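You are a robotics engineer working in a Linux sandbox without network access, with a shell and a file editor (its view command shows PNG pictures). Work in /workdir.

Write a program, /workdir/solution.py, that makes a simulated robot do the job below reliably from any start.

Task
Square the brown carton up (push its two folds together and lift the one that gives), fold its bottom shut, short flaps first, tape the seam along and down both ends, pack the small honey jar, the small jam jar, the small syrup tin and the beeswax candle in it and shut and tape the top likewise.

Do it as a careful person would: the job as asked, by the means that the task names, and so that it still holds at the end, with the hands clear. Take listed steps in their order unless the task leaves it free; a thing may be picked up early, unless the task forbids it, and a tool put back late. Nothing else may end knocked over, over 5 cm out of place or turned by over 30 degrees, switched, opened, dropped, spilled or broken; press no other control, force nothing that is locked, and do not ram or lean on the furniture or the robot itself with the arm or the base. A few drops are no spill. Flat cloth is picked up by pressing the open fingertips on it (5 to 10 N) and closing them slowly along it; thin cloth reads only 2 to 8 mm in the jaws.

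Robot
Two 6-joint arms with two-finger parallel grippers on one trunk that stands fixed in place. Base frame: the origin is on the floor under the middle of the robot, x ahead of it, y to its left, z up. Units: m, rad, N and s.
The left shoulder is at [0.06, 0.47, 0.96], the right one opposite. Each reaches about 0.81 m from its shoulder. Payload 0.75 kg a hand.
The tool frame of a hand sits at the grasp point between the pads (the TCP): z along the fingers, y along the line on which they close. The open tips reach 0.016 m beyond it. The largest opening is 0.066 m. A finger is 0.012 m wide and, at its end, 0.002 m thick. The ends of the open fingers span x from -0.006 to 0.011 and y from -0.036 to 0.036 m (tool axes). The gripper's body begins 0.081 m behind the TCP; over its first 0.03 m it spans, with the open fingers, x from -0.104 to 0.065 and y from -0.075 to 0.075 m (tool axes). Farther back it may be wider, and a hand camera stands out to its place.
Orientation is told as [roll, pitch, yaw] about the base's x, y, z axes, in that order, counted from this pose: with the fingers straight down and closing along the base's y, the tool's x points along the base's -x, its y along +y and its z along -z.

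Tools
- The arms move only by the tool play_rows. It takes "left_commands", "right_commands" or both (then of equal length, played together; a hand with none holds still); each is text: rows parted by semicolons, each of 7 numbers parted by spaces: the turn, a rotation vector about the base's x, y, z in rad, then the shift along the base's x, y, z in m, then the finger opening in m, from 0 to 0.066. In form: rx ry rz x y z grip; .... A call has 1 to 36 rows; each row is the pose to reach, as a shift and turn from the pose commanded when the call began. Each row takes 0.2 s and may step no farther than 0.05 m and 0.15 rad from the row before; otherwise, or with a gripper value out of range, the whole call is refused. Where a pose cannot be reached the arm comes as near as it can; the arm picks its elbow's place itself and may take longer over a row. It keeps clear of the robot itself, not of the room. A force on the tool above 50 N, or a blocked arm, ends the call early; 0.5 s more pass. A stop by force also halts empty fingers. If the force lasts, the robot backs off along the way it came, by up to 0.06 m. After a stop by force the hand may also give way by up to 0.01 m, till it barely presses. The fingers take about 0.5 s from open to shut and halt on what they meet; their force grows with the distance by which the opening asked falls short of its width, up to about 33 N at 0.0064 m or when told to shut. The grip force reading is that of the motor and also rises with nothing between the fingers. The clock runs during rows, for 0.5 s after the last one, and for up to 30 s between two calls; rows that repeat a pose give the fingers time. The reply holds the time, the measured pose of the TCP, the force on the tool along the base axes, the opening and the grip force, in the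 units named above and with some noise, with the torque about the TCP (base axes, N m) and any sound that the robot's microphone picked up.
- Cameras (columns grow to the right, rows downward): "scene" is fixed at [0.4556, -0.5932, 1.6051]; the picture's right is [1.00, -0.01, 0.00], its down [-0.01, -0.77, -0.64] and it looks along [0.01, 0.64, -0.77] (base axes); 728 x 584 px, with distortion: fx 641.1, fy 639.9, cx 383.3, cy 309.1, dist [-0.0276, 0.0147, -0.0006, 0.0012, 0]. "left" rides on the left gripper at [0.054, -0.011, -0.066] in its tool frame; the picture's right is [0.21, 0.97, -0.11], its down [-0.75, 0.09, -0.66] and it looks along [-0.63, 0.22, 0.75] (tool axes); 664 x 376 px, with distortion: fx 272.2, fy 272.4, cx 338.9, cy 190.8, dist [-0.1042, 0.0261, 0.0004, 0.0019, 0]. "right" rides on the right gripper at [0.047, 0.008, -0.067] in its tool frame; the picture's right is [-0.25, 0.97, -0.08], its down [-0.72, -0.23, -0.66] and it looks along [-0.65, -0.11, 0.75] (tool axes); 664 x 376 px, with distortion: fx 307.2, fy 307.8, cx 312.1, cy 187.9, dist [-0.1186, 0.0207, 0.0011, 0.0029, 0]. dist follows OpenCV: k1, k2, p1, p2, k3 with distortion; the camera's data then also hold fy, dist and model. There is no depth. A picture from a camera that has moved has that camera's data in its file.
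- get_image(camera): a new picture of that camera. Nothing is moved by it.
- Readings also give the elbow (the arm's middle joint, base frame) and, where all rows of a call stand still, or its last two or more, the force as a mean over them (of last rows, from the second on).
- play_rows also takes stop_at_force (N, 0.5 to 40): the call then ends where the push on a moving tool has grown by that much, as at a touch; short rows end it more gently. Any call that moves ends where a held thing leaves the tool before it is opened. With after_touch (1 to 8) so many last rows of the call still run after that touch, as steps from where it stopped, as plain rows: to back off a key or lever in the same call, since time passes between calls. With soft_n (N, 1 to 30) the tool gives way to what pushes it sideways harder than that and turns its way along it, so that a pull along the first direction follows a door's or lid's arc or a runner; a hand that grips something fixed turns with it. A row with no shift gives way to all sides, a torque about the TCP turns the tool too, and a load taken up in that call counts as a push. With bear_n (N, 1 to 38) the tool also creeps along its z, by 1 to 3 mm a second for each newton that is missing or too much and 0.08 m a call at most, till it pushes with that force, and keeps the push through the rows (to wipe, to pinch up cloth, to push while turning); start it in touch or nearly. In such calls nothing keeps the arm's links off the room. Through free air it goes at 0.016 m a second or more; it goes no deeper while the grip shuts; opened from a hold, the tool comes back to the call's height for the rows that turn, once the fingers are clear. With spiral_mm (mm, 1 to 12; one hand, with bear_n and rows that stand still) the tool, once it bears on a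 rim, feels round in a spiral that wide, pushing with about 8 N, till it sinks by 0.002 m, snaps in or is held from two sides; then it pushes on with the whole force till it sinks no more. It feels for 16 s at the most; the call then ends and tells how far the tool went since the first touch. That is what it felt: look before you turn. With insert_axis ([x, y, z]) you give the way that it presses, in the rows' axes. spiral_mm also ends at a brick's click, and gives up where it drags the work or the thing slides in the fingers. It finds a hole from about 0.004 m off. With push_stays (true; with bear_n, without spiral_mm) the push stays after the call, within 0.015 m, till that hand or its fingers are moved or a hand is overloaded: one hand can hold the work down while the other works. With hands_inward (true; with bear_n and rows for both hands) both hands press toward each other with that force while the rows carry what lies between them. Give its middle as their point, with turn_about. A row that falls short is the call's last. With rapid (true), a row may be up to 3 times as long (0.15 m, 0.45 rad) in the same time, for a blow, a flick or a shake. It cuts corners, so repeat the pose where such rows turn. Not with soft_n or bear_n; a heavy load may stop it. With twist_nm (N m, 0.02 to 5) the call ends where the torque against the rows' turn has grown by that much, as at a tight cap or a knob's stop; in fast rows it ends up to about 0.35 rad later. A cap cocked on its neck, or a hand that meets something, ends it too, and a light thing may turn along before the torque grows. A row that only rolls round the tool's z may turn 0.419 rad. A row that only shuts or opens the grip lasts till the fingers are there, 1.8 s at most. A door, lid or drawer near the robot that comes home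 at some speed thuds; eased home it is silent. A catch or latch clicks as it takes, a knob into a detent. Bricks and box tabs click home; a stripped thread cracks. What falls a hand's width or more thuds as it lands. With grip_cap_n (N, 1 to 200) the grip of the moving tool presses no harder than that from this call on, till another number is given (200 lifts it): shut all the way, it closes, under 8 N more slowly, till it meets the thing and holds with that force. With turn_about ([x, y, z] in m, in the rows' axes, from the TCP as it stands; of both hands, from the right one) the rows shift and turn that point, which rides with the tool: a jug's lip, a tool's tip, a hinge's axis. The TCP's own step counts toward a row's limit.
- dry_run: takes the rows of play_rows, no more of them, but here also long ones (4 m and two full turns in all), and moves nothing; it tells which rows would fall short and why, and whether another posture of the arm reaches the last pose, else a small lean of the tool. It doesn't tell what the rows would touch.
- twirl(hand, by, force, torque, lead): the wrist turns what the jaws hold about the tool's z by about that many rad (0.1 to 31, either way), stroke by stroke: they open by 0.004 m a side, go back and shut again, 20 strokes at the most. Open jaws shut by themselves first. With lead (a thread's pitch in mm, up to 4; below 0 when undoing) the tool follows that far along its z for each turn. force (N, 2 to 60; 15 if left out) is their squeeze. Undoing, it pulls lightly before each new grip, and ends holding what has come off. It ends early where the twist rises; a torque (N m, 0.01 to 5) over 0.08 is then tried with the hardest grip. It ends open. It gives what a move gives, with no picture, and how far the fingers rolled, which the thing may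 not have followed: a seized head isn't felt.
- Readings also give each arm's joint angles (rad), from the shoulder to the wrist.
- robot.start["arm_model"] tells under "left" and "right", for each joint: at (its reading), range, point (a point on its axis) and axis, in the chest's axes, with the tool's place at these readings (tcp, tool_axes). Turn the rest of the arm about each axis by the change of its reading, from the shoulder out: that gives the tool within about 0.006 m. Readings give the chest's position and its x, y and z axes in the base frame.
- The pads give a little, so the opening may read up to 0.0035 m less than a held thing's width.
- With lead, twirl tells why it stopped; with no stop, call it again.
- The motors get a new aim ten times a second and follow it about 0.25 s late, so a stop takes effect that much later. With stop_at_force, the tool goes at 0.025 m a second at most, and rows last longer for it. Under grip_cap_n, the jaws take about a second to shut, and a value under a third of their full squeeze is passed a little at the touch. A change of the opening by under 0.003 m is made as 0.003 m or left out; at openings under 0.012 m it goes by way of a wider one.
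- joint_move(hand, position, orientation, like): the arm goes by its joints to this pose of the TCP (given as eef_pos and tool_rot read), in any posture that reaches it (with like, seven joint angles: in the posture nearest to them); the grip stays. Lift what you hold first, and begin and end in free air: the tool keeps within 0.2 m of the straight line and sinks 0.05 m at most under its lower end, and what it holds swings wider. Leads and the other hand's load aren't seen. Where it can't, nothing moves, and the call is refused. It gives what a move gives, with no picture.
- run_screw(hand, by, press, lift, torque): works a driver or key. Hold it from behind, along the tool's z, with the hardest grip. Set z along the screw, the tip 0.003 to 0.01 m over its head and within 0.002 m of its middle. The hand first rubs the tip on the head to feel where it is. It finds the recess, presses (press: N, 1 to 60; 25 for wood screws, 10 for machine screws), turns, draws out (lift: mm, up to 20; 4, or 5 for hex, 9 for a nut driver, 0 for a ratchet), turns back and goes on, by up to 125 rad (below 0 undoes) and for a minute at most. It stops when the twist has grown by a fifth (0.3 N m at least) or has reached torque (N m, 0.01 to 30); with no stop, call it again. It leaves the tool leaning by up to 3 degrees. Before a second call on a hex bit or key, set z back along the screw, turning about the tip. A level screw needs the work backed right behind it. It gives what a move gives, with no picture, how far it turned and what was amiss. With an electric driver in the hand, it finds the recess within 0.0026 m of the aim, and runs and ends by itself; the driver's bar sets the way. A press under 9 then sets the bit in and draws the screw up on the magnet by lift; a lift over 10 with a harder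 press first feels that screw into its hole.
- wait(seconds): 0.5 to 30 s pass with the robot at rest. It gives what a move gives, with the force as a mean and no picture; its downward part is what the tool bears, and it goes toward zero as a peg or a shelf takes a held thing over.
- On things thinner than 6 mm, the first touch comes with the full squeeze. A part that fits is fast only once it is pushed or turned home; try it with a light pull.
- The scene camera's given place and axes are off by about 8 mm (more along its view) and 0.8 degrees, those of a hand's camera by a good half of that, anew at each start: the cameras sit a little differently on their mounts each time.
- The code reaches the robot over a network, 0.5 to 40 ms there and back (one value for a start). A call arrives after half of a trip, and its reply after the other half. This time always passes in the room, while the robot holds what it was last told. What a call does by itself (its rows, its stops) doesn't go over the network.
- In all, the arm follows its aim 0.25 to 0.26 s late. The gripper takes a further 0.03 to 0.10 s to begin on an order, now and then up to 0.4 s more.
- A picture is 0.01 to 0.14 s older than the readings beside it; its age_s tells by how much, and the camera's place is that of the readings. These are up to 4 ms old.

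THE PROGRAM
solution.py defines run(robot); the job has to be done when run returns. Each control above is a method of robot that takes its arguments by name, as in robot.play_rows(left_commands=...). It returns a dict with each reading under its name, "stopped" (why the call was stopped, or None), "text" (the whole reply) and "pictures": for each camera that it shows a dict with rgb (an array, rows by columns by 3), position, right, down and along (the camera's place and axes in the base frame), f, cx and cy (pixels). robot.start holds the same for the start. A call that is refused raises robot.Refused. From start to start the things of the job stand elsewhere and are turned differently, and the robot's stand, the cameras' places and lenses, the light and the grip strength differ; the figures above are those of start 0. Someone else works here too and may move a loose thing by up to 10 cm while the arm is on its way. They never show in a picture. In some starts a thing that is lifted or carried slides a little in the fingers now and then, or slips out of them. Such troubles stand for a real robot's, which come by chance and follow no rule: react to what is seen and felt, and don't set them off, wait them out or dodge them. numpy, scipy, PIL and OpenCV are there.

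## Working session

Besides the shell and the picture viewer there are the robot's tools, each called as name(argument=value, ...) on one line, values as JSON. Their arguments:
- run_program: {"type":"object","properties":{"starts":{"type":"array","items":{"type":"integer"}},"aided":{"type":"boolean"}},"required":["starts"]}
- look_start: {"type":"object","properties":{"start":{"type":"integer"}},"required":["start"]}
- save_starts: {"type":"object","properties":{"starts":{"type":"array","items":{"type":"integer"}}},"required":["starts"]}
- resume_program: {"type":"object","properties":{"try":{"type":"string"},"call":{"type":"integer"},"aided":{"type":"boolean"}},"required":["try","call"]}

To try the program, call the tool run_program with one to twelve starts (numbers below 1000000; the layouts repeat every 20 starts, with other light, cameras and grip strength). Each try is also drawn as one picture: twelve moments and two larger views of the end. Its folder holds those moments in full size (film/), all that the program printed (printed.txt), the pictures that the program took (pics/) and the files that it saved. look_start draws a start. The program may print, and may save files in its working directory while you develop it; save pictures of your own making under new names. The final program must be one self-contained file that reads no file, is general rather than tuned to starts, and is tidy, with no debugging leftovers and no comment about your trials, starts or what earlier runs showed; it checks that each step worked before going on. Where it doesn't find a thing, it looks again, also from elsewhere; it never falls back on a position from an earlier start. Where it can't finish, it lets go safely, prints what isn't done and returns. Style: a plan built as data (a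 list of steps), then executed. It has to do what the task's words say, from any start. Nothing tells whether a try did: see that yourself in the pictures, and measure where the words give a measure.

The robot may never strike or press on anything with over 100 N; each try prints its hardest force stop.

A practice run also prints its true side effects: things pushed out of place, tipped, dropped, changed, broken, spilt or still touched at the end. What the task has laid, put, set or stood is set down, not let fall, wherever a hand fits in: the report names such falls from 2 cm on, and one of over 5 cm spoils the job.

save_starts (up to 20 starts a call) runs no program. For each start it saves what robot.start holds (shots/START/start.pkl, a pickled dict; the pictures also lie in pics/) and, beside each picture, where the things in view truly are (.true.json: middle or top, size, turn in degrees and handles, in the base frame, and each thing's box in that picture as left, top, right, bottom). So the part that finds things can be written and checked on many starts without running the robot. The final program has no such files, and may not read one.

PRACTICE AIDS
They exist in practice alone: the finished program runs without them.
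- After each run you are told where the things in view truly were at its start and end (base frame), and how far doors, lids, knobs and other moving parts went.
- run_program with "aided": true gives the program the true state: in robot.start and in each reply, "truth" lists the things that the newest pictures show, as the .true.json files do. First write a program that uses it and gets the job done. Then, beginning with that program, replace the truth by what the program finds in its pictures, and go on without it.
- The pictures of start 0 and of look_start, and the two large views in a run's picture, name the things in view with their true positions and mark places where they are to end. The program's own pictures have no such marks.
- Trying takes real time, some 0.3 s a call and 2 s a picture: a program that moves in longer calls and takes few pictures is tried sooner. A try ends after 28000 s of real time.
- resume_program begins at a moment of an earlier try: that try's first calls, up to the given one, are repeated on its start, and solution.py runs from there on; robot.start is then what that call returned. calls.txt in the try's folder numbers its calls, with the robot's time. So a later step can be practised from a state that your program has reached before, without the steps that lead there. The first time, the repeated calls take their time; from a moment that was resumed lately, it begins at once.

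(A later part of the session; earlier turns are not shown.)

```bash
cd /workdir/dev; cat p7_job.py | sed -n 1,420p
```

```text
# ---------------------------------------------------------------- the job

# Where the carton is worked on: the azimuth of its seam, and the y and the least x of its middle.
MIDWAY, ACROSS, ASLANT, DRAWN_IN = (90, 0.0, 0.41), (90, -0.04, 0.41), (133, -0.07, 0.41), (128, -0.08, 0.35)
# The posture in which the right wrist bends through to its other side, with the gun hanging nose down.
GUN_UP = vec(0.0, -0.05, 1.85, 0, 0.3, -0.5)
GUN_READY = GUN_UP * (1, 1, 1, 1, -1, 1)
# Stations of the gun's roller: y along the seam, z over the top, and by how many degrees the handle leads.
WALL = HALF_LENGTH + 0.014
BESIDE_WALL = (-WALL - 0.03, -0.036, -50)
ROUND_EDGE = [(-WALL - 0.012, 0.016, -45), (-WALL + 0.003, 0.038, -20), (-0.107, 0.036, 0)]
# Places in the carton that the left short flap passes when it is folded in.
SLOTS = ((0.034, -0.07), (-0.03, -0.052), (0.036, 0.003), (-0.034, 0.011))


def path_of(arm, beats):
    return [point for beat in beats.values() for point in beat.get(arm, ())]


def apart(frame, other):
    """How far the carton's ends move from one frame to the other."""
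    return max(norm(frame @ end - other @ end) for end in (Y * HALF_LENGTH, Y * -HALF_LENGTH))


def standing(frame, shear=0.0, on_flaps=True):
    carton = Carton(np.r_[frame.p, rad(heading(frame.R[:, 0]))])
    carton.shear[0], carton.on_flaps = rad(shear), on_flaps
    return carton


class Job(Worker):

    def __init__(self, robot):
        super().__init__(robot)
        self.packed, self.give, self.tape_aim = {}, 0.0, 0.0
        self.views, self.inspected = [], None

    def workplace(self, azimuth, y, least_x=0.41):
        """A frame on the table for the carton, its seam at this azimuth, as near to the robot as the table's edge allows."""
        for x in np.arange(least_x, 0.53, 0.005):
            frame = Pose((x, y, self.level), spin(Z, azimuth - 90))
            if self.table.distance(frame @ ring(0.095, -0.1)).max() < 0:
                break
        return frame

    def squaring(self, x, stop_turn=0, pry_turn=0, pry_tilt=32):
        """The moves that open the flat carton out; x is where along the folds the hands work."""
        left, right = self.arms
        frame = self.flat.frame @ Pose(X * x)

        def stop(y, z):
            return frame @ Pose((0, y, z), aim(-90 + stop_turn, 42, -90))

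        def pry(y, z, angle=0):
            return frame @ Pose((0, y, z), aim(90 + pry_turn, np.interp(angle, (55, 116), (32, pry_tilt)), 90)) @ Pose(Y * OPEN / 2)

        def lift(*stages):
            return [pry(-0.12 - radius * math.cos(rad(angle)), CARD + radius * math.sin(rad(angle)), angle) for angle, radius in stages]

        return {"ready": {left: [(stop(0.13, 0.03), 0.0)], right: [(pry(-0.303, 0.03), OPEN)]},
                "down": {left: [stop(0.13, 0.001)], right: [pry(-0.303, 0.01)]},
                "touch": {left: [stop(0.122, 0.001)], right: [pry(-0.289, 0.01)]},
                "crack": {left: [stop(0.122, 0.001)], right: lift((8, 0.169), (16, 0.169), (24, 0.169))},
                "lift": {left: [stop(0.123, 0.001)], right: lift((40, 0.169), (55, 0.169))},
                "erect": {left: [stop(0.125, 0.001)], right: lift((70, 0.16), (82, 0.159), (96, 0.158))},
                "give way": {left: [stop(0.155, 0.04), (stop(0.27, 0.12), OPEN)]},
                "overbend": {right: lift((106, 0.157), (116, 0.157), (125, 0.159), (131, 0.161), (131, 0.161), (131, 0.161),
                                         (122, 0.17), (109, 0.176), (96, 0.18), (88, 0.21))}}

    def crack_open(self, beats, force=22):
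        """Pushes the folds together at the level of their creases and lifts the right one, if it gives."""
        left, right = self.arms

        def squeeze(beat, push):
            inward = {left: -self.flat.frame.R[:, 1], right: unit(beat[left][-1].p - beat[right][-1] @ (Y * -OPEN / 2))}
            self.go({arm: [arm.pressing(pose, (inward[arm] - Z * 0.18) * push) + Z * trims[arm] for pose in path + path[-1:]]
                     for arm, path in beat.items()}, step=0.007); self.say("touch", F=self.flat.frame)
            return ((left.pose.p - right.pose @ (Y * -OPEN / 2)) @ self.flat.frame.R)[1:]

        trims = {left: 0, right: 0}
        squeeze(beats["down"], 0)
        for share in (0.25, 0.5, 0.75, 1):
            squeeze({arm: [beats["down"][arm][0].blend(beats["touch"][arm][0], share)] for arm in self.arms}, 0)
            for arm in self.arms:
                trims[arm] += 0.6 * (beats["touch"][arm][0].p[2] - arm.pose.p[2])
        squeeze(beats["touch"], 4)
        span = norm(squeeze(beats["touch"], force))
        if abs(span - 0.411) > 0.01:
            raise Trouble("a hand has missed its fold")
        given = span - norm(squeeze(beats["crack"], force)); note("span %.4f given %.4f" % (span, given))
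        if given < 0.003:
            squeeze(beats["touch"], 7)
            squeeze(beats["down"], 0)
            raise Trouble("the fold does not give")
        if given > 0.022 or abs(norm(squeeze(beats["lift"], 7) - (0.24, 0)) - 0.171) > 0.009:
            raise Trouble("a hand has slipped off its fold")

    def square_up(self):
        left, right = self.arms
        if self.attempt:
            views, self.carton = self.look("scene"), None
            for arm, place in itertools.product(self.arms, (*HIGH_LOOKS[:3], REST)):
                self.travel(arm, mirrored(arm, *place), OPEN)
                views += self.look(arm)
            self.find_flat(views, 100)
        x, *pry = self.easiest(right, lambda x, *pry: path_of(right, self.squaring(x, 0, *pry)),
                               variants((0, -0.025, 0.025), (0, 12, -12, 24, -24), (32, 45, 58)))
        stop = self.easiest(left, lambda *stop: path_of(left, self.squaring(x, *stop)), variants((0, 12, -12, 24, 36)))
        beats = self.squaring(x, *stop, *pry)
        self.make_room({arm: path_of(arm, beats) for arm in self.arms},
                       np.c_[self.flat.frame @ stroke((-0.12, 0.12, 0.02), (0.12, 0.12, 0.02), 16), [0.02] * 16])
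        self.mark("parked")
        for arm, [(pose, opening)] in beats["ready"].items():
            self.travel(arm, pose, opening)
        self.crack_open(beats)
        flat, self.flat.place = self.flat.frame, None
        for name, beat in list(beats.items())[5:]:
            self.go(beat, step=0.03 if name == "give way" else 0.014); self.say(name, F=flat)
        self.carton = standing(flat @ Pose(Y * -0.049), -25)
        self.carton.lying = True

    def working_room(self):
        """Balls that cover the table where the carton is worked on."""
        spots = lattice(np.linspace(-0.07, 0.07, 4), np.linspace(-0.17, 0.17, 8), [0.04]).reshape(-1, 3)
        frames = [self.workplace(*place) for place in stroke(MIDWAY, ASLANT, 3)]
        return np.vstack([np.c_[frame @ spots, np.full(len(spots), 0.045)] for frame in frames]
                         + [self.sweep(arm, path)[1] for arm, path in self.flipping(frames[0], frames[0]).items()])

    def make_room(self, paths, *more):
        """Sets aside what stands in the way of the hands' paths, of more balls or of later work."""
        wanted = np.vstack([self.sweep(arm, path)[1] for arm, path in paths.items()] + [self.working_room(), *more])
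        for item in self.in_the_way(wanted):
            if item is not self.gun:
                self.set_aside(item, wanted)

    def track(self, views):
        """Fits the model of the carton to the views; tells whether they show it."""
        fit, carton = fit_carton(self.carton, views, 4)
        if fit < 0.6 or apart(carton.frame, self.carton.frame) > 0.035:
            fit, carton = max((fit, carton), fit_carton(self.carton, views, 11), key=lambda result: result[0])
        if fit > 0.48:
            self.carton = carton
        note("fit %.2f" % fit)
        return fit > 0.48

    def inspect(self, *arms):
        """Looks at the carton, each hand toward its own end wall, and brings the model of it up to date."""
        if self.inspected == self.reply["clock"]:
            return
        target, self.views = self.carton.frame @ (Z * 0.015), []
        for distance, spread, pitch in ((0.38, 38, 45), (0.43, 55, 60)):
            for arm in arms or self.arms:
                inward = heading(self.carton.frame.R[:, 1] * -arm.side)
                self.views += self.look_at(arm, target, distance, np.clip(heading(target - arm.shoulder), inward - spread, inward + spread), pitch)
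            self.views += self.look("scene")
            if self.track(self.views):
                self.inspected = self.reply["clock"]
                return
        raise Trouble("the carton is not to be seen as it should be")

    def expect(self, shear, *flaps):
        """Checks that the carton is no more out of square than that, and that each flap's angle is within its range."""
        self.inspect(*(arm for arm in self.arms if not arm.has_card))
        if abs(deg(self.carton.shear[0])) > shear:
            raise Trouble("the carton is not square")
        for name, angle, (low, high) in zip(("far", "left", "near", "right"), np.degrees(self.carton.flaps), flaps):
            if not low <= angle <= high:
                raise Trouble(f"the {name} flap stands at {angle:.0f} degrees")

    def work(self, paths, step=0.012):
        """Goes along the paths at a pace fit for touching things."""
        self.go({arm: path + path[-1:] for arm, path in paths.items()}, step=step, turn=0.1); self.peek()

    def pinch(self, arm, pose, opening, *then):
        self.travel(arm, backed(pose, 0.05), opening)
        self.go({arm: [pose, pose, *then] + [0.0] * 4}, step=0.015); self.say("pinch %.4f" % arm.width, [arm], F=self.carton.frame)
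        if not arm.has_card:
            raise Trouble("the fingers missed the flap")

    def let_go(self, arm):
        self.go({arm: [0.03] * 3 + [backed(arm.goal, 0.05)]}, step=0.02)

    def stand_up(self):
        """Takes the lying carton by its upper bottom flap and tips it onto its top flaps; the hand keeps hold of it."""
        self.inspect()
        right, lying = self.right, self.carton
        foot = lying.hinge(2)[0] - Z * (2 * HALF_HEIGHT + FLAP)

        def tipping(tilt, y, azimuth):
            grip = Pose(lying.on_flap(0, 0, FLAP - 0.028, 0, -0.04) - foot, aim(90, tilt))
            start = Pose(lying.frame @ foot, table_frame(lying.place).R)
            end = self.workplace(azimuth, y) @ Pose(foot * (1, 1, 0) - lying.skew)
            path = [start.blend(end, share) @ Pose(Z * lift, spin(Y, angle - 90)) @ grip for angle, share, lift in
                    ((20, 0, 0), (35, 0.2, 0.02), (50, 0.55, 0.02), (65, 0.9, 0.015), (75, 1.05, 0.008), (83, 1.03, 0.002), (90, 1, 0))]
            astride = Pose(lying.frame @ (grip.p + foot), path[0].R)
            return [backed(astride, 0.05), astride, *path, backed(path[-1], 0.05)]

        tilt, y, azimuth = self.easiest(right, tipping, variants((20, 10, 30, 0), (-0.04, -0.06, -0.09, -0.12), (100, 90)))
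        _, astride, raised, *path, _ = tipping(tilt, y, azimuth)
        self.pinch(right, astride, OPEN, 0.016, 0.016, raised)
        self.carton = standing(self.workplace(azimuth, y) @ Pose(lying.skew * -0.65), deg(lying.shear[0]) * 0.65)
        try:
            self.work({right: path})
            self.inspect(self.left)
        except Trouble:
            self.carton = lying
            raise

    def bending(self, arm, side, path, extra=0.0):
        """Aims that move the fingertips along the path over a flap with the push that its crease takes."""
        frame = self.carton.frame
        return [arm.pressing(pose, frame.R @ self.carton.resistance(side, frame.inv() @ pose.p, extra)) for pose in path]

    def against(self, arm, hold, side, path):
        """Aims that keep the pinching hand at its hold while the other one bends a flap along the path."""
        frame = self.carton.frame
        return [arm.pressing(hold, frame.R @ self.carton.resistance(side, frame.inv() @ pose.p) * (-0.7, -0.7, 0)) for pose in path]

    def drag(self, target, again):
        """Draws the carton over the table to the target frame by a long flap; the fuller it is, the more it trails the hand.

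        The nearer hand is preferred, and when it is done again, the one whose end has stayed behind.
        """
        def preference(arm):
            end = Y * HALF_LENGTH * arm.side
            return -norm(start @ end - target @ end) if again else norm(arm.shoulder - start.p)

        carton, start = self.carton, self.carton.frame
        shares = np.linspace(0, 1 + 0.005 * len(self.packed) / max(apart(start, target), 0.06), 6)
        for arm, side in itertools.product(sorted(self.arms, key=preference), (2, 0)):
            def dragging(tilt, roll):
                path = [start.blend(target, share) @ carton.grip(side, deg(carton.flaps[side]), arm.side, tilt, roll) for share in (*shares, 1)]
                return [backed(path[0], 0.05), *path, backed(path[-1], 0.05)]

            others = [solid for number, solid in enumerate(carton.solids()) if number != 4 + side]
            choices = [choice for choice in variants((30, 40, 20, 50, 60), (0, 180)) if gap(hand_balls(dragging(*choice)[1], 0.03), others) > 0]
            with contextlib.suppress(Trouble):
                _, *path, _ = dragging(*self.easiest(arm, dragging, choices))
                break
        else:
            raise Trouble("no hand can draw the carton to its workplace")
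        self.pinch(arm, path[0], 0.03); note("easiest", "packing - drag d")
        carton.place = np.r_[target.p[:2], self.level, rad(heading(target.R[:, 0]))]
        self.work({arm: path}, step=0.01)
        self.let_go(arm)

    def bring(self, station, leeway):
        """Makes sure that the carton stands near enough to a workplace."""
        target = standing(self.workplace(*station), 0, self.carton.on_flaps).frame
        for again in range(4):
            self.inspect()
            if apart(self.carton.frame, target) < leeway + 0.003 * again:
                return
            self.drag(target, again)
        raise Trouble("the carton does not stay at its workplace")

    def fold_first(self):
        """With the right hand holding the far flap, pushes the carton square and folds the left short flap so far in that it stays down."""
        left, right = self.arms
        if not right.has_card:
            self.bring(ACROSS, 0.03)

            def gripped(tilt):
                pose = self.carton.frame @ self.carton.grip(0, deg(self.carton.flaps[0]), -1, tilt)
                return [backed(pose, 0.05), pose]

            self.pinch(right, gripped(*self.easiest(right, gripped, variants((20, 30, 40, 48))))[1], 0.05)
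        self.inspect(left)
        clearance = 0.03 + HALF_WIDTH * abs(math.tan(self.carton.shear[0]))
        carton, hold = standing(table_frame(self.carton.place) @ Pose(self.carton.skew), 0, self.carton.on_flaps), right.goal
        carton.flaps = self.carton.flaps

        def push(angle, off=0.003):
            reach, tilt, x = (np.interp(angle, (22, 60, 92, 112, 145), values) for values in
                              ((0.066, 0.066, 0.06, 0.046, 0.038), (52, 52, 62, 48, 21), (0.032, 0.028, 0.028, 0.01, 0.002)))
            return carton.frame @ Pose(carton.on_flap(1, angle, reach, off, -x), aim(-90, tilt))

        self.travel(left, push(0, clearance), OPEN)
        self.carton = carton
        self.work({left: [push(0)]})
        for angles, opening, extra in (((15, 30), OPEN, 0), ((45, 60, 75, 90), 0.056, 0), ((105, 120, 133, 145), 0.05, 0), ((145,), 0.05, 0.15)):
            path = [push(angle) for angle in angles]
            self.work({left: [(pose, opening) for pose in self.bending(left, 1, path, extra)], right: self.against(right, hold, 1, path)}, step=0.01)
        self.work({left: [push(120), push(90), push(80, 0.04)], right: [hold]}, step=0.02)
        carton.flaps[1] = rad(84)
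        self.let_go(right)

    def fold_long(self):
        """The left hand turns the far flap over the short ones, which the right hand presses down by turns; then the near flap follows."""
        left, right = self.arms
        self.bring(ACROSS, 0.05); self.mark("across")
        carton = self.carton
        frame = carton.frame

        def gripped(tilt, *angles):
            return [frame @ carton.grip(0, angle, 1, tilt, 180) for angle in angles or (0, 25, 50, 74)]

        def short(side, angle, reach, x=0.013):
            return frame @ Pose(carton.on_flap(side, angle, reach, 0.003) + X * x, spin(X, 16) @ spin(-Y, 15) @ aim(-25, 0))

        def far(turn, tilt):
            return [frame @ Pose(carton.on_flap(0, angle, 0.045, off, -0.02), aim(turn, tilt)) for angle, off in ((72, 0.05), (72, 0.003), (90, 0.003))]

        def near(turn, tilt):
            return [frame @ Pose(carton.on_flap(2, angle, np.interp(angle, (45, 90), (0.068, 0.052)), 0.003), aim(turn, tilt))
                    for angle in np.linspace(deg(carton.flaps[2]) - 15, 90, 8)]

        tilt, = self.easiest(left, gripped, variants((62, 70, 55)))
        hold, = gripped(tilt, deg(carton.flaps[0]))
        self.pinch(left, hold, 0.04)
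        first, *path = [short(3, angle, np.interp(angle, (30, 70), (0.056, 0.066)), 0.045) for angle in np.linspace(deg(carton.flaps[3]) - 30, 96, 7)]
        self.travel(right, first, 0.0)
        path.append(short(3, 96, 0.06))
        self.work({right: self.bending(right, 3, path), left: self.against(left, hold, 3, path)})
        self.work({left: gripped(tilt, 12, 24)})
        for side, angle in ((1, 40), (3, 52)):
            self.work({right: [short(4 - side, 55, 0.072), short(side, 55, 0.072), right.pressing(short(side, 92, 0.072), Z * -4)]})
            self.work({left: gripped(tilt, angle - 7, angle)})
        self.go({right: [backed(short(3, 92, 0.072), 0.11)]})
        self.work({left: gripped(tilt, 60, 74)})
        carton.flaps[[0, 1, 3]] = np.radians([72, 88, 88])
        over, *flat = far(*self.easiest(right, far, variants((103, 90, 115), (38, 45, 30))))
        self.travel(right, over)
        self.work({right: [flat[0], right.pressing(flat[0], Z * -5)]})
        self.work({left: [(*gripped(tilt, 70), 0.012)] * 2 + [backed(*gripped(tilt, 70), 0.06)]}, step=0.015)
        self.work({right: [right.pressing(flat[1], Z * -22)]})
        carton.flaps[[0, 1, 3]] = rad(90)
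        first, *path = near(*self.easiest(left, near, variants((-40, -25, -55), (36, 28, 20))))
        self.travel(left, first, 0.0)
        self.work({left: self.bending(left, 2, path[:3])})
        self.work({left: self.bending(left, 2, path[3:]) + [left.pressing(path[-1], Z * -9)]})
        self.go({left: [path[-1] + Z * 0.085], right: [flat[1], flat[1] + Z * 0.085]}, step=0.015)
        carton.flaps[:] = np.radians([50, 87, 50, 87]); self.peek("folded")

    # ------------------------------------------------------------ taping

    def take_gun(self):
        right = self.right

        def grasp():
            ways = [way[1:] for way in self.grasps(self.gun) if way[1] is right]
            if not ways:
                raise Trouble("the right hand cannot get at the tape gun")
            return ways[0]

        self.pick(self.gun, grasp)
        self.go({right: [self.hoisted(right.goal + Z * -0.03)]}, step=0.01)
        self.travel(right, right.place(GUN_UP))
        self.swing(right, right.place(GUN_READY), GUN_READY)

    def return_gun(self):
        right = self.right
        if right.q[4] < 0:
            self.travel(right, right.place(GUN_READY))
            self.swing(right, right.place(GUN_UP), GUN_UP)
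        if self.gun.place is None:
            self.shift_gun(0)
            self.travel(right, self.hoisted(self.gun.home @ self.held[right][1].inv())); self.gunsay("hoisted %.4f" % (right.width - self.held[right][2]), Pose())
            self.put(right, self.gun.home)
            self.release(right)

    def hoisted(self, pose):
        """The hand's pose so high over this one that the gun's nose is free however it sags; from now on the arm allows for that."""
        right, held = self.right, self.held[self.right][1]
        right.bulk = np.vstack([carried(self.gun.balls, held @ self.gun.sagged(angle)) for angle in (0, 22, 45)])
        return pose + (Z * 0.17 + (right.shoulder - pose.p) * (0.065, 0.065, 0))

    def straighten_gun(self, top):
        """The heavy gun sags in the jaws when it is lifted; now that it hangs, a left fingertip pushes it back by its side plate."""
        left, right = self.arms
        self.travel(right, self.gun_at(top, 0.03, 0.09, 20))
        held = self.held[right][1]

        def nudge(turn, tilt):
            return [Pose(right.pose @ held @ self.gun.sagged(angle) @ self.gun.plate, top.R @ aim(turn, tilt)) for angle in (55, 40, 25, 10, 0)]

        first, *path = nudge(*self.easiest(left, nudge, variants((-130, -120), (75, 85, 65))))
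        self.travel(left, first, 0.0); self.gunsay("sagged", top)
        self.work({left: path}, step=0.01)
        self.settle({left: path[-1]}); self.gunsay("straight", top); self.peek("settled")
        self.go({left: [backed(path[-2], 0.06)]})
        right.bulk, self.held[right], self.give = carried(self.gun.balls, held), (self.gun, held, right.width), 0.0

    def gun_at(self, top, *station):
        """The hand's pose that has the roller at the station."""
        return top @ Pose(X * self.tape_aim) @ self.gun.rolling(*station) @ self.held[self.right][1].inv()

    def roller_over(self, top):
        return top.inv() @ self.right.pose @ self.held[self.right][1] @ self.gun.roller

    def shift_gun(self, give, slide=0.0):
        """Takes note that the gun stands turned in the jaws by that much; it walks out of them a little as it turns."""
        gun, held, width = self.held[self.right]
        turn, self.give, pivot = give - self.give, give, held.inv().p
        self.held[self.right] = gun, held @ Pose(pivot, spin(Z, turn)) @ Pose(X * (slide + 0.00027 * abs(turn)) - pivot), width

    def roll(self, top, stations, push=np.zeros(3)):
        """Takes the roller through the stations (y, z, lean) with a push; tells whether tape was heard to come off the roll.

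        A push on a wall may turn the gun in the jaws; how far shows in how much they are pried apart.
        """
        right = self.right
        _, held, width = self.held[right]
        path = [right.pressing(self.gun_at(top, *station), top.R @ push, held @ self.gun.roller) for station in stations]
        self.heard = ""
        self.go({right: path + path[-1:]}, step=0.008, turn=0.07)
        self.shift_gun(math.copysign(np.interp(right.width - width, (0.0002, 0.001, 0.0042, 0.0083, 0.014), (0, 5, 16, 23.5, 32)), -stations[-1][0])); self.gunsay("roll", top)
        return "rip" in self.heard

    def run_wall(self, top, stations, force):
        """Rolls along an end wall, pressing harder till the tape is heard to take; returns the roller's y at each station."""
        inward, felt = Y * -np.sign(stations[0][0]), []
        for station in stations:
            for _ in range(9):
                give = self.give
                taken = self.roll(top, [station], inward * force)
                is_firm = abs(self.give - give) < 2
                if taken or (is_firm and force > 8):
```

```bash
cd /workdir/dev; cat p7_job.py | sed -n 420,660p
```

```text
                if taken or (is_firm and force > 8):
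                    break
                force += 2 * is_firm
            felt.append(self.roller_over(top)[1])
        self.shift_gun(0)
        return felt

    def start_strip(self, top, force):
        """Lays the tape up the right end wall and onto the top; returns the top's frame as it was felt."""
        felt = self.run_wall(top, stroke((-WALL, -0.04, -50), (-WALL, 0.008, -50), 4), force)
        top = top @ Pose(Y * np.clip(felt[2] + WALL, -0.003, 0.012))
        self.roll(top, ROUND_EDGE)
        self.roll(top, [(-0.107, 0.012, 0)], Z * -8)
        if self.roller_over(top)[2] < 0.002:
            raise Trouble("the roller has missed the top")
        self.shift_gun(self.give, self.roller_over(top)[2] - 0.012)
        return top

    def lay_tape(self):
        """Lays one strip up the right end wall, along the seam and down the left end wall, and tears it off."""
        left, right = self.arms
        self.inspect(left)
        top = self.carton.top

        def astride(turn, tilt):
            return [top @ Pose((0, 0.02, z), aim(-90 + turn, tilt)) for z in (0.075, 0.02, 0.002)]

        def behind(tilt):
            return [top @ Pose((x, y, z), aim(-130, tilt)) for x, y, z in ((0.15, 0.06, 0.05), (0.035, -0.02, 0.03), (0.03, -0.02, 0.002))]

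        def over_stand(z):
            return next((WALL, z, lean) for lean in range(65, 0, -2) if gap(hand_balls(self.gun_at(top, WALL, z, lean), 0), [STAND]) > 0)

        self.straighten_gun(top)
        self.travel(right, self.gun_at(top, *BESIDE_WALL))
        over, lower, hold = astride(*self.easiest(left, astride, variants((0, -12), (45, 38, 30))))
        self.travel(left, over, OPEN)
        self.work({left: [lower, (hold, 0.04), left.pressing(hold, Z * -22)]})
        self.carton.flaps[:] = rad(90); self.mark("start")
        top = self.start_strip(top, 6.5)
        if "snap" in self.heard:
            self.roll(top, [*ROUND_EDGE[::-1], BESIDE_WALL])
            top = self.start_strip(top, 8.5)
        self.roll(top, stroke((-0.107, 0.012, 0), (-0.04, 0.012, 0), 3), Z * -8)
        aside, lower, hold_again = behind(*self.easiest(left, behind, variants((45, 52, 38, 60))))
        self.go({left: [hold, over, (aside, 0.0)]}, step=0.02)
        self.roll(top, stroke((-0.04, 0.012, 0), (0.095, 0.012, 28), 6), Z * -8)
        top = top @ Pose(Z * np.clip(self.roller_over(top)[2] - 0.012, -0.01, 0.003))
        self.roll(top, [(0.119, 0.012, 28)], Z * -8)
        self.roll(top, [(0.124, 0.036, 35), (WALL, 0.038, 60), (WALL + 0.015, 0.01, 65), (WALL + 0.012, -0.009, 65)])
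        self.work({left: [lower, hold_again, left.pressing(hold_again, Z * -22)]}, step=0.02)
        down = [over_stand(z) for z in (-0.007, -0.027, -0.046)]
        self.run_wall(top, down, 4.5)
        self.roll(top, [down[-1] + vec(0.024, 0, -5), (0.17, -0.04, 30), (0.17, 0.07, 30)])
        self.go({left: [hold_again, lower, aside]}, step=0.02)

    def taping_place(self):
        """The aslant workplace, drawn in as far as the gun needs to start clear of the leaflet."""
        for place in stroke(ASLANT, DRAWN_IN, 5):
            gun = standing(self.workplace(*place), 0, self.carton.on_flaps).top @ self.gun.rolling(*BESIDE_WALL)
            if gap(carried(self.gun.balls, gun), self.leaflet.solids()) > 0.03:
                break
        return place

    def tape(self):
        if not self.attempt:
            self.tape_aim = 0.005
        if self.right not in self.held:
            self.bring(self.taping_place(), 0.06 if self.carton.taped else 0.025); self.mark("aslant")
            self.travel(self.left, mirrored(self.left, *REST))
            self.take_gun(); self.mark("gun")
        self.lay_tape()
        self.carton.taped = True; self.mark("laid")
        self.return_gun()

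    def check_tape(self):
        """Checks that tape lies over the whole seam and down both ends; if it lies to one side, a next strip is aimed better."""
        self.inspect()
        taped, shown = tape_seen(self.carton, self.views)
        self.carton.taped = taped.any(axis=1).mean() > 0.6
        if self.carton.taped:
            self.tape_aim -= np.sum(taped * ACROSS_SEAM) / taped.sum()
        note("tape", "".join(".#"[int(a)] if b else " " for a, b in zip(taped[:, 12], shown[:, 12])), "aim %.4f" % self.tape_aim)
        taped, shown = taped[:, len(ACROSS_SEAM) // 2], shown[:, len(ACROSS_SEAM) // 2]
        if (shown & ~taped).any() or taped.mean() < 0.7:
            raise Trouble("the tape has gaps")

    # ------------------------------------------------------------ turning over and packing

    def flipping(self, start, end):
        """The paths on which the level fingers clamp the end walls, lift the carton and roll it half a turn."""
        stages = [(start, 0.109, 0, 0.03), (start, 0.109, 0, 0), *((start.blend(end, turn / 180), 0.195, turn, 0) for turn in range(0, 181, 15)),
                  (end, 0.082, 180, 0), (end, 0.092, 180, 0.025)]
        return {arm: [foot @ Pose((0, arm.side * (HALF_LENGTH + 0.002 + off), height),
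                                  aim(-90 * arm.side, 90 if 0 < turn < 180 else 86, 180 + arm.side * (turn - 25)))
                      for foot, height, turn, off in stages] for arm in self.arms}

    def carry(self, paths, opening, force, carton):
        """Clamps the carton between both hands at the paths' second poses and lets go of it at their last but one."""
        self.make_room(paths)
        for arm, path in paths.items():
            self.travel(arm, path[0], opening)
        self.settle({arm: path[0] for arm, path in paths.items()}, 0.003, 1)
        inward = [unit(b.p - a.p) for a, b in zip(paths[self.left], paths[self.right])][1:]
        self.work({arm: [path[1], arm.pressing(path[1], inward[0] * arm.side * force)] for arm, path in paths.items()})
        self.carton = carton
        self.work({arm: [arm.pressing(pose, way * arm.side * force) for pose, way in zip(path[1:-1], inward)] for arm, path in paths.items()})
        self.go({arm: path[-2:] for arm, path in paths.items()}, step=0.01)

    def turn_over(self):
        """Swivels the carton between the hands till both can clamp it, and rolls it onto its taped bottom."""
        self.inspect()
        if heading(self.carton.frame.R[:, 1]) > 100:
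            start, paths = self.carton.frame, {}
            for arm in self.arms:
                def swivelling(tilt, lean):
                    hand = spin(-Y, lean) @ aim(-90 * arm.side, tilt)
                    return [start.blend(Pose(start.p), share) @ Pose((0, arm.side * (HALF_LENGTH + out), 0.018), hand)
                            for share, out in ((0, 0.03), *((i / 4, 0.006) for i in range(5)), (1, 0.03))]

                paths[arm] = swivelling(*self.easiest(arm, swivelling, variants((52, 42, 32), (0, 15, -15, 30))))
            swivelled = copy.deepcopy(self.carton)
            swivelled.place[3] = 0
            self.carry(paths, OPEN, 0, swivelled)
            self.inspect(); self.mark("across")
        end = self.workplace(*MIDWAY)
        self.carry(self.flipping(table_frame(self.carton.place), end), 0.05, 10, standing(end, 0, False))

    def flare(self):
        """Bends both long flaps a little outward, so that a hand passes between them."""
        self.bring(ACROSS, 0.06)
        carton, paths = self.carton, {}
        for arm, side in zip(self.arms, (2, 0)):
            def flaring(tilt, turn):
                stages = [(angle, 0.066) for angle in (deg(carton.flaps[side]) + 22, -10, -36, -36, 5)] + [(10, 0.11)]
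                return [carton.frame @ Pose(carton.on_flap(side, *stage, -0.004), aim(turn - 90 * arm.side, tilt)) for stage in stages]

            paths[arm] = flaring(*self.easiest(arm, flaring, variants((38, 30, 44), (0, -15, -30))))
            self.travel(arm, paths[arm][0], 0.0)
        self.work(paths)
        carton.flaps[LONG_FLAPS] = rad(-11)

    def packing(self, item, limit=4.0):
        """A grasp of the item, and a frame in a free slot at which that hand can set it down."""
        floor = self.carton.frame @ Pose(Z * (1.5 * CARD - HALF_HEIGHT))
        walls = self.carton.solids()
        others = [part.solid(floor @ place) for other, place in self.packed.items() for part in other.parts]
        slots = [slot for slot in SLOTS[:2 if len(self.packed) < 2 else 4] if all(norm(place.p[:2] - slot) > 0.03 for place in self.packed.values())]
        kinds = {(arm, *grip.R[2].round(2), width): (cost, arm, grip, width) for cost, arm, grip, width in self.grasps(item)[::-1]}
        options = []
        for (cost, arm, grip, width), slot, azimuth in itertools.product(kinds.values(), slots, range(0, 360, 15)):
            place = Pose((*slot, 0), spin(Z, azimuth - heading(grip.R[:, 2])))
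            pose = floor @ place @ grip
            slack = min(ease(arm, pose + Z * rise) for rise in (0, 0.1, 0.21))
            if slack > 0.04 and gap(carried(item.balls, floor @ place), others) > 0:
                balls = np.vstack([hand_balls(pose + Z * rise, width + 0.008) for rise in np.arange(0, 0.1, 0.015)])
                strain = arm.strain(arm.joints(pose + Z * 0.21))
                tightness = 200 * max(0, 0.016 - gap(balls, walls)) + 30 * max(0, 0.005 - gap(balls, others)) + 3 * max(0, strain - 8.1)
                if tightness < limit:
                    options.append((cost + tightness + max(0, 0.3 - slack), arm, grip, width, floor, place))
        if not options:
            raise Trouble(f"no hand gets the {item.name} into the carton")
        return min(options, key=lambda option: option[0])[1:]

    def shift_for(self, plan, side):
        """Leaves the carton where it is or draws it to where the plan works out, toward that side if it can; tells whether it does."""
        here = self.carton.place
        for y in (None, *vec(0.06, 0.09, 0.02, -0.02, -0.06, -0.09) * side):
            station = (90, y) if y else None
            if station:
                self.carton.place = np.r_[self.workplace(*station).p, 0]
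            try:
                plan()
            except Trouble:
                continue
            finally:
                self.carton.place = here
            if station:
                self.bring(station, 0.02)
            return True
        return False

    def pack(self, item):
        if item in self.packed:
            return
        side = np.sign(item.place[1])
        self.inspect()
        if not any(self.shift_for(lambda: self.packing(item, limit), side) for limit in (1.2, 2.2)):
            wanted = np.c_[[self.workplace(90, 0.09 * side).p, item.frame.p], (0.15, 0.02)]
            self.shift_for(lambda: self.parking(item, wanted), -side)
            self.set_aside(item, wanted)
            self.shift_for(lambda: self.packing(item, 2.2), side)
        arm, _, _, floor, place = self.pick(item, lambda: self.packing(item))
        pose = floor @ place @ self.held[arm][1].inv()
        self.travel(self.other(arm), mirrored(self.other(arm), *REST))
        self.travel(arm, pose + Z * 0.21)
        self.go({arm: [pose + Z * 0.09] * 2}, step=0.02)
        self.settle({arm: pose + Z * 0.09}, 0.002, 2)
        self.put(arm, floor @ place)
        self.packed[item], item.home, item.place = place, item.frame, None
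        self.release(arm); self.mark("put")
        self.go({arm: [pose + Z * 0.18]})

    def check_packed(self, item):
        """Checks that the spot where the item was felt to stand lies between the carton's walls as they are now seen."""
        self.inspect()
        if np.any(np.abs(self.carton.frame.inv() @ item.home.p)[:2] > (HALF_WIDTH, HALF_LENGTH)):
            item.place = np.r_[item.home.p[:2], self.level, 0]
            del self.packed[item]
            raise Trouble(f"the {item.name} is not in the carton")

    def back_off(self, arm):
        """Takes all push off the hand, lets go of card, and draws the hand back or up from what it touches."""
        def room(shift):
            return [gap(hand_balls(arm.pose + shift * share, arm.width), self.obstacles()) for share in (0, 0.25, 0.5, 0.75, 1)]

        self.go({arm: [arm.pose] + [0.03] * 3 * arm.has_card})
        shift = max(arm.pose.R[:, 2] * -0.045 + Z * 0.01, Z * 0.05, key=lambda shift: sum(room(shift)))
        if room(shift)[0] < 0.01:
            self.go({arm: [arm.pose + shift]}, step=0.015)

    def clear_hands(self):
        """Sets down what the hands hold, looks for what they have lost and brings them to rest."""
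        lost = {arm: self.held[arm] for arm in self.emptied()}
        for arm, (thing, held, _) in lost.items():
            thing.place = np.r_[(arm.pose @ held).p[:2], self.level, 0]
            self.empty(arm)
        for arm in self.arms:
            with contextlib.suppress(Trouble):
                self.back_off(arm)
            if arm is self.right:
                self.return_gun()
            if arm in self.held:
                self.set_down(arm, self.held[arm][0].home)
            if arm in lost:
                self.seek(lost[arm][0], arm)
            self.travel(arm, mirrored(arm, *REST), OPEN)
```

```bash
cd /workdir/dev; cat p5_robot.py; cat p6_work.py
```

```text
# ---------------------------------------------------------------- keeping clear

FINGER_BALLS = vec((0, 0, -0.005, 0.005), (0, 0.003, -0.025, 0.011), (0, 0.006, -0.05, 0.016), (0, 0.008, -0.075, 0.022))
RAIL_BALLS = vec((0.016, 0.062, -0.11, 0.016), (-0.016, 0.062, -0.11, 0.016), (0, 0.03, -0.115, 0.03))
BODY_BALLS = vec((-0.088, 0, -0.131, 0.03), (-0.05, 0, -0.145, 0.022), (0.05, 0, -0.093, 0.021),
                 (0, 0, -0.135, 0.036), (0, 0, -0.18, 0.036), (0, 0, -0.216, 0.036))
STAND = Solid(Pose((0, 0, 0.4)), (0.18, 0.62, 0.435))


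def carried(balls, pose):
    return np.column_stack([pose @ balls[:, :3], balls[:, 3]])


def hand_balls(pose, opening):
    """The hand as rows of (x, y, z, radius)."""
    half = np.vstack([FINGER_BALLS + (0, opening / 2, 0, 0), RAIL_BALLS])
    return carried(np.vstack([half, half * (1, -1, 1, 1), BODY_BALLS]), pose)


def arm_balls(arm, q, opening):
    """The hand, what it holds, and the links."""
    pose = arm.place(q)
    wrist = pose @ vec(0, 0, -0.216)
    elbow = arm.shoulder + rotv(Z * q[0]) @ vec(math.sin(q[1] + CRANK), 0, math.cos(q[1] + CRANK)) * UPPER_ARM
    links = np.column_stack([stroke(wrist, elbow, 7)[1:], np.full(6, 0.034)])
    return np.vstack([hand_balls(pose, opening), carried(arm.bulk, pose), links])


def gaps(balls, solids):
    """How near the balls come to each solid."""
    return np.array([np.min(solid.distance(balls[:, :3]) - balls[:, 3]) for solid in solids])


def gap(balls, solids):
    return gaps(balls, solids).min(initial=1.0)


class Balls:
    """Balls as an obstacle."""

    def __init__(self, balls):
        self.balls = balls

    def distance(self, points):
        return np.min(np.linalg.norm(points[:, None] - self.balls[:, :3], axis=-1) - self.balls[:, 3], axis=1)


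def ease(arm, pose, near=RELAXED):
    """How far the joints stay from their ends, and the wrist from straight, at this pose; below 0 it is out of reach."""
    q = arm.joints(pose, near)
    return min(np.min(q - JOINT_LOW), np.min(JOINT_HIGH - q), q[4] * np.sign(near[4]) - LEAST_BEND - 0.04)


def route(arm, end, opening, solids, margin=0.02, dodges=()):
    """Postures that lead the arm from its aim to the end posture by straight ways of the joints, clear of the solids."""
    start = arm.q_sent
    needed = np.minimum.reduce([gaps(arm_balls(arm, q, opening), solids) - 0.004 for q in (start, end)] + [np.full(len(solids), margin)])
    stops = []
    for q in (start, end):
        pose = arm.place(q)
        inward = unit((arm.shoulder - pose.p) * (1, 1, 0))
        for shift in (pose.R[:, 2] * -0.05, Z * 0.04, Z * 0.1 + inward * 0.02, Z * 0.18 + inward * 0.06, Z * 0.1 + inward * 0.12,
                      Z * 0.26 + inward * 0.12, *dodges):
            stops.append(arm.joints(pose + shift, q))
        stops += [np.r_[q[0], lift, elbow, q[3:]] for lift, elbow in ((-0.6, 2.1), (-0.4, 1.6), (-0.9, 2.0))]
    nodes = [start, end] + [q for q in stops if np.all((q > JOINT_LOW) & (q < JOINT_HIGH)) and q[4] * np.sign(start[4]) > 0.2]

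    def is_clear(a, b):
        between = np.linspace(a, b, 3 + int(np.sum(np.abs(b - a) * JOINT_SWEEP) / 0.02))
        return np.all(gaps(np.vstack([arm_balls(arm, q, opening) for q in between]), solids) >= needed)

    def length(i, j):
        return norm((nodes[i] - nodes[j]) * JOINT_SWEEP) + 0.02

    queue, reached = [(0.0, 0.0, [0])], set()
    while queue:
        _, so_far, path = heapq.heappop(queue)
        if path[-1] in reached or (len(path) > 1 and not is_clear(nodes[path[-2]], nodes[path[-1]])):
            continue
        if path[-1] == 1:
            return [nodes[i] for i in path[1:]]
        reached.add(path[-1])
        for i in set(range(len(nodes))) - reached:
            heapq.heappush(queue, (so_far + length(path[-1], i) + length(i, 1), so_far + length(path[-1], i), path + [i]))
    return None


# ---------------------------------------------------------------- the worker

# Places from which the left hand looks (x, y, z, azimuth, tilt, roll); the right hand's are their mirror images.
HIGH_LOOKS = ((0.26, 0.33, 1.03, 0, 0, 0), (0.40, 0.30, 1.03, 0, 0, 0), (0.53, 0.32, 1.04, 0, 5, 0), (0.54, 0.50, 1.04, 0, 10, 0),
              (0.42, 0.56, 1.03, 0, 0, 0), (0.30, 0.44, 1.03, 20, 10, 0), (0.25, 0.57, 1.05, 20, 0, 0))
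LOW_LOOKS = ((0.27, 0.07, 0.95, 10, 45, 135), (0.40, 0.18, 0.94, -50, 30, 90), (0.53, 0.15, 0.94, -90, 30, 90),
             (0.47, 0.19, 0.93, -130, 60, -90), (0.33, 0.17, 0.93, -90, 60, -90), (0.41, 0.07, 0.93, -90, 45, -135),
             (0.39, -0.02, 0.94, -30, 15, -90))
REST = (0.28, 0.44, 1.03, 0, 0, 0)


def mirrored(arm, x, y, z, azimuth, tilt, roll):
    return Pose((x, y * arm.side, z), aim(azimuth * arm.side, tilt, roll * arm.side))


def backed(pose, distance):
    return pose + pose.R[:, 2] * -distance


def variants(*options):
    """All combinations of the options, those that stray least from each one's first value coming first."""
    picks = sorted(itertools.product(*(range(len(values)) for values in options)), key=norm)
    return [tuple(values[i] for values, i in zip(options, pick)) for pick in picks]


def opening_for(width):
    return min(width + 0.022, OPEN)


class Worker(Body):
    """The robot together with what it knows of the table."""

    def __init__(self, robot):
        super().__init__(robot)
        self.cameras = {arm: Camera(arm.name, arm) for arm in self.arms}
        self.cameras["scene"] = Camera("scene")
        self.items, self.gun, self.leaflet = make_things()
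        self.flat = Thing("flat carton", [], [Part((0.274, 0.41), 0, 0.013, 0, -0.085)])
        self.carton = None
        self.table = Solid(Pose((0.6, 0, TABLE_GUESS - 0.4)), (0.4, 0.8, 0.4))
        self.level, self.spots = TABLE_GUESS, None
        self.held, self.attempt = {}, 0

    def other(self, arm):
        return self.right if arm is self.left else self.left

    def look(self, *eyes):
        cameras = [self.cameras[eye] for eye in eyes if eye in self.cameras]
        return [View(camera, self.robot.get_image(camera=camera.name)["pictures"][camera.name]) for camera in cameras]

    def obstacles(self, *but):
        things = (*self.items, self.gun, self.leaflet, self.flat, self.carton)
        return ([STAND] + [self.table] * (self.table not in but)
                + [solid for thing in things if thing and thing not in but for solid in thing.solids()])

    def take(self, reply):
        super().take(reply)
        for arm in self.emptied():
            raise Trouble(f"the {self.held[arm][0].name} has left the fingers")

    def emptied(self):
        """The hands that have lost what they held."""
        return [arm for arm, (_, _, width) in self.held.items() if arm.width < width / 2]

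    def way_to(self, arm, pose, opening):
        other = self.other(arm)
        solids = self.obstacles() + [Balls(arm_balls(other, other.q, other.width))]
        task = arm, arm.joints(pose, arm.q_sent), arm.width if arm in self.held else opening, solids
        return route(*task) or route(*task, 0.01, [*ring(0.04, 0.03, count=4), *ring(0.06, 0.2, count=4)])

    def travel(self, arm, pose, opening=None):
        """Brings one hand to the pose through free air."""
        opening = arm.grip if opening is None else opening
        way = self.way_to(arm, pose, opening)
        if way is None:
            raise Trouble(f"the {arm.name} hand finds no free way")
        path = [opening] * 2 * (opening < arm.grip) + [(arm.place(q), opening) for q in way]
        pace = 0.55 if arm in self.held else 1
        self.go({arm: path + path[-1:]}, by_joints=True, step=0.045 * pace, turn=0.14 * pace)
        if arm.adrift:
            self.swing(arm, pose, arm.q_sent)

    def look_at(self, arm, target, distance, azimuth, pitch):
        """Brings the hand's camera to see the target between the open fingertips, and takes a picture."""
        solids = self.obstacles()
        for steeper, more in itertools.product((0, 10, 20, 30), (0, 15, -15, 30, -30)):
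            turned = aim(azimuth + more * arm.side, 62 - pitch - steeper)
            pose = Pose(target, turned) @ Pose(vec(0.47, 0, -0.88) * (distance - 0.095))
            if ease(arm, pose) > 0.05 and gap(arm_balls(arm, arm.joints(pose), OPEN), solids) > 0.02 and self.way_to(arm, pose, OPEN):
                self.travel(arm, pose, OPEN); note('easiest', 'look', steeper, more)
                break
        else: note('easiest', 'look', 'none')
        return self.look(arm)

    def survey(self):
        """Looks the table over, calibrates arms and cameras on the flat carton and finds everything."""
        elsewhere = self.attempt * vec(-0.015, 0.02, 0.01, -6, 0, 0)
        for arm in self.arms:
            self.swing(arm, mirrored(arm, *HIGH_LOOKS[0]))
        views, self.flat.place = [], None
        for number, place in enumerate(HIGH_LOOKS + elsewhere):
            self.go({arm: [(mirrored(arm, *place), OPEN)] * 2 for arm in self.arms}, by_joints=True, step=0.045, turn=0.14)
            views += self.look(*self.arms, *["scene"] * (number % 3 == 0))
        votes = Votes(views, self.level)
        locate(self.leaflet, votes, votes.grid[..., 0] > 0.5)
        for arm in self.arms:
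            for place in (*LOW_LOOKS + elsewhere, REST):
                pose = mirrored(arm, *place)
                if ease(arm, pose) > 0 and gap(hand_balls(pose, OPEN), self.obstacles()) > 0.04:
                    self.travel(arm, pose)
                    views += self.look(arm)
        for camera in self.cameras.values():
            learn_cast(camera, [view for view in views if view.camera is camera])
        edges = self.find_flat(views, 600, list(self.cameras.values()))
        if not any(len(points) >= 55 and not view.camera.arm for view, (points, _, _) in zip(views, edges)):
            self.cameras.pop("scene", None)
            views = [view for view in views if view.camera.arm]
        self.level = self.flat.place[2]
        votes = Votes(views, self.level)
        self.table, self.spots = find_table(votes, self.flat.frame)
        self.find([self.leaflet], votes)
        votes = Votes(views, self.level, self.leaflet.solids())
        if not (self.find([self.gun], votes) and self.find(self.items, votes)):
            raise Trouble("not all things are to be seen")

    def find_flat(self, views, least, cameras=()):
        """Places the flat carton by at least so many points on its outline, and returns those of each view."""
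        score, place = rough_flat(views)
        if score < 0.15:
            raise Trouble("the flat carton is not to be seen")
        place[2] = self.level
        edges, misses = fit_flat(views, place, cameras); note("flat %.2f %d %.2f" % (score, len(misses), np.median(np.abs(misses))))
        if len(misses) < least or np.median(np.abs(misses)) > 0.4 + 0.3 * (not cameras):
            raise Trouble("the pictures disagree about the flat carton")
        self.flat.place = place
        return edges

    def find(self, things, votes):
        """Places the things so that together they fit the pictures best; tells whether all are to be seen."""
        free = (votes.clear_of(self.obstacles(self.table, self.flat, *things), 0.015)
                & (self.table.distance(votes.grid - Z * 0.1) < 0))

        def share_out(order):
            allowed, total, shares = free, 0, {}
            for thing in order:
                shares[thing] = allowed
                score, place = votes.search(thing, allowed)
                allowed = allowed & (np.linalg.norm(votes.grid - place[:3], axis=-1) > 0.038)
                total += score
            return total, shares

        _, shares = max(map(share_out, itertools.permutations(things)), key=lambda result: result[0])
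        return all([locate(thing, votes, allowed) for thing, allowed in shares.items()])

    def find_again(self, thing, views, radius):
        """Looks for the thing round where it was last known; of the yaws at which it looks alike, it keeps the nearest."""
        reach = radius + max(np.abs(points[:, :2]).max() for _, _, points in thing.probes)
        screens = self.leaflet.solids() + (self.carton.solids() if self.carton else [])
        known, period = thing.place, rad(thing.yaws.stop)
        is_there = self.find([thing], Votes(views, self.level, screens, known[:2] - reach, known[:2] + reach))
        thing.place[3] += period * round((known[3] - thing.place[3]) / period)
        return is_there

    # ------------------------------------------------------------ planning moves

    def sweep(self, arm, path, near=RELAXED):
        """How much slack the joints keep along the path, and the balls that the arm sweeps."""
        pose, q, opening, slack, balls = None, None, arm.grip, 1.0, []
        for point in path:
            end, opening = point if isinstance(point, tuple) else (point, opening) if isinstance(point, Pose) else (pose, point)
            count = 1 + int(pose is not None and max(norm(end.p - pose.p) / 0.025, norm(logr(end.R @ pose.R.T)) / 0.2))
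            for share in np.arange(1, count + 1) / count:
                between = pose.blend(end, share) if pose else end
                last, q = q, arm.joints(between, near)
                slack = min(slack, ease(arm, between, near), 1 - np.abs(q - last).max() if pose else 1)
                balls.append(arm_balls(arm, q, opening))
            if slack < 0:
                break
            pose = end
        return slack, np.vstack(balls)

    def easiest(self, arm, make, choices, solids=(), near=RELAXED):
        """Of the choices, the one for which the arm follows make(*choice) best; of equally good ones, the first."""
        def cost(choice):
            slack, balls = self.sweep(arm, make(*choice), near)
            nearest = gap(balls[balls[:, 3] > 0.017], solids)
            if slack < 0.02 or nearest < -0.004:
                return math.inf
            return self.toll(balls) + 8 * max(0, 0.2 - slack) + 100 * max(0, 0.01 - nearest)

        total, choice = min(((cost(choice) + number / len(choices) / 2, choice) for number, choice in enumerate(choices)), default=(math.inf, None))
        if total == math.inf:
            raise Trouble(f"the {arm.name} hand finds no way to do it")
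        note("easiest", make.__name__, choice, "%.1f" % total)
        return choice

    def in_the_way(self, balls):
        return [thing for thing in (*self.items, self.gun) if gap(balls, thing.solids()) < 0.008]

    def toll(self, balls):
        """What it costs to have these balls swept: things to move first, and nearness to what stays."""
        nearest = gap(balls, [STAND] + self.leaflet.solids())
        if nearest < 0.003:
            return math.inf
        return max(0, 0.02 - nearest) * 100 + sum(3 if thing is self.gun else 0.1 for thing in self.in_the_way(balls))

    # ------------------------------------------------------------ picking and placing

    def stance_cost(self, arm, pose, opening, solids):
        """How awkward it is to bring the hand to this pose along its fingers."""
        slack = min(ease(arm, pose), ease(arm, backed(pose, 0.08)))
        if slack < 0.05:
            return math.inf
        balls = np.vstack([arm_balls(arm, arm.joints(backed(pose, back)), opening) for back in (0, 0.02, 0.05)])
        nearest = gap(balls, solids)
        if nearest < -0.002:
            return math.inf
        return max(0, 0.012 - nearest) * 80 + max(0, 0.4 - slack) + max(0, arm.strain(arm.joints(pose)) - 7.5) * 0.5

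    def grasps(self, thing):
        """The ways to take the thing where it stands, the best first: (cost, arm, grip, width)."""
        solids = self.obstacles(thing, self.table)
        ways = [(cost + self.stance_cost(arm, thing.frame @ grip, opening_for(width), solids), arm, grip, width)
                for arm in self.arms for grip, width, cost in thing.grips()]
        return sorted((way for way in ways if way[0] < math.inf), key=lambda way: way[0])

    def pick(self, thing, choose):
        """Takes the thing in the way that choose() gives as (arm, grip, width, ...), having looked at it once more."""
        for _ in range(6):
            choice = choose()
            arm, grip, width = choice[:3]
            opening, expected = opening_for(width), thing.frame @ grip
            self.travel(arm, next(expected @ vantage for vantage in thing.vantages if ease(arm, expected @ vantage) > 0.04), opening)
            if not self.find_again(thing, self.look(arm, "scene"), 0.08):
                self.seek(thing, arm)
                continue
            grip = min((grip for grip, _, _ in thing.grips()), key=lambda grip: norm((thing.frame @ grip).R - expected.R))
            pose = thing.frame @ grip
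            if norm(pose.p - expected.p) > 0.025 or self.stance_cost(arm, pose, opening, self.obstacles(thing, self.table)) == math.inf:
                continue
            self.travel(arm, backed(pose, 0.05))
            self.settle({arm: backed(pose, 0.05)}, 0.003, 1)
            self.go({arm: [backed(arm.goal, -0.05)] * 2 + [0.0] * 4}, step=0.015)
            if abs(arm.width - width + 0.001) < 0.007:
                break
            self.go({arm: [opening] * 3 + [backed(pose, 0.08)]}, step=0.015)
        else:
            raise Trouble(f"the fingers do not get hold of the {thing.name}")
        hand = thing.frame.inv() @ arm.pose
        askew = 0 if thing.is_round else (heading(hand.R[:, 1]) + 45) % 90 - 45
        closing = hand.R[:, 1]
        held = Pose(hand.p + closing * (closing @ (grip.p - hand.p)), spin(Z, -askew) @ hand.R).inv()
        self.held[arm], thing.home, thing.place = (thing, held, width), pose @ held, None
        arm.bulk, arm.load = carried(thing.balls, held), (thing.weight, TIP @ held @ thing.balls[:, :3].mean(axis=0))
        self.heave(arm)
        return choice

    def heave(self, arm):
        """Lifts the hand a little. Where the stretched arm proves too weak for that, it draws the thing in over the table."""
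        def room(pose):
            return min(gap(arm_balls(arm, arm.joints(pose), arm.width), self.obstacles(self.table)), 0.008)

        pose, bearable = arm.pose, math.inf
        for _ in range(8):
            self.go({arm: [pose + Z * 0.03]})
            if arm.pose.p[2] < pose.p[2] + 0.018:
                bearable = max(arm.strain(arm.q) - 1, 8.3)
            if arm.strain(arm.q) < bearable:
                return
            inward = unit((arm.shoulder - pose.p) * (1, 1, 0)) * 0.02
            pose = max((pose + spin(Z, turn) @ inward for turn in (0, 30, -30, 60, -60, 90, -90)), key=room)

    def put(self, arm, frame):
        """Lowers the held thing from above the frame till it stands."""
        thing, held, _ = self.held[arm]
        above = frame @ held.inv() + Z * 0.018
        self.go({arm: [above] * 2}, step=0.012)
        self.settle({arm: above}, 0.003, 1)
        self.go({arm: [arm.pressing(arm.goal + Z * -0.018, Z * -(thing.weight + 2))] * 2}, step=0.005)
        standing = arm.pose @ held; note("put", thing.name, ints((standing.p - frame.p) * 1000))
        if standing.p[2] > frame.p[2] + 0.025:
            raise Trouble(f"something is under the {thing.name}")
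        thing.place = np.r_[standing.p[:2], frame.p[2], rad(heading(standing.R[:, 0]))]
        self.empty(arm)

    def release(self, arm):
        self.go({arm: [(arm.pose, min(arm.width + 0.011, OPEN))] * 3 + [arm.pose + Z * 0.05]}, step=0.012)

    def empty(self, arm):
        del self.held[arm]
        arm.bulk, arm.load = arm.bulk[:0], (0.0, np.zeros(3))

    def seek(self, thing, arm):
        """Looks for a thing that has left its place, from more and more places."""
        views = self.look("scene")
        for count, place in enumerate(sorted(HIGH_LOOKS, key=lambda place: norm(mirrored(arm, *place).p - thing.place[:3]))):
            self.travel(arm, mirrored(arm, *place), OPEN)
            views += self.look(arm)
            if count and self.find_again(thing, views, 0.06 + 0.04 * count):
                return
        raise Trouble(f"the {thing.name} is not to be seen")

    def parking(self, thing, wanted):
        """A grasp, and a frame on the table that leaves the wanted balls free."""
        solids = self.obstacles(thing, self.table)
        grasps = self.grasps(thing)[:8]
        turns = (0, 15, -15, 30, -30, 45, -45) if thing is self.gun else (0, 30, -30, 60, -60, 90, -90)
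        options = []
        for turn in turns:
            R = spin(Z, turn) @ thing.frame.R
            points = self.spots[:, None] + thing.balls[:, :3] @ R.T
            room, spare = (np.min([solid.distance(points.reshape(-1, 3)).reshape(points.shape[:2]) - thing.balls[:, 3] for solid in group], axis=(0, 2))
                           for group in (solids, [Balls(wanted[wanted[:, 2] - wanted[:, 3] < self.level + 0.1])]))
            way = np.linalg.norm(self.spots - thing.place[:3], axis=1)
            costs = way + abs(turn) / 1000 + 5 * (0.04 - room).clip(0) + 3 * (0.04 - spare).clip(0)
            options += [(costs[i], Pose(self.spots[i], R)) for i in np.flatnonzero((room > 0.015) & (spare > 0.022))]
        for _, frame in sorted(options, key=lambda option: option[0]):
            for _, arm, grip, width in grasps:
                pose = frame @ grip
                if norm((pose.p - arm.shoulder)[:2]) < 0.62 and self.stance_cost(arm, pose, opening_for(width), solids) < 0.3:
                    return arm, grip, width, frame
        raise Trouble(f"there is no room to set the {thing.name} aside")

    def set_aside(self, thing, wanted):
        arm, _, _, frame = self.pick(thing, lambda: self.parking(thing, wanted))
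        self.set_down(arm, frame)

    def set_down(self, arm, frame):
        self.travel(arm, frame @ self.held[arm][1].inv() + Z * 0.025)
        self.put(arm, frame)
        self.release(arm)
```

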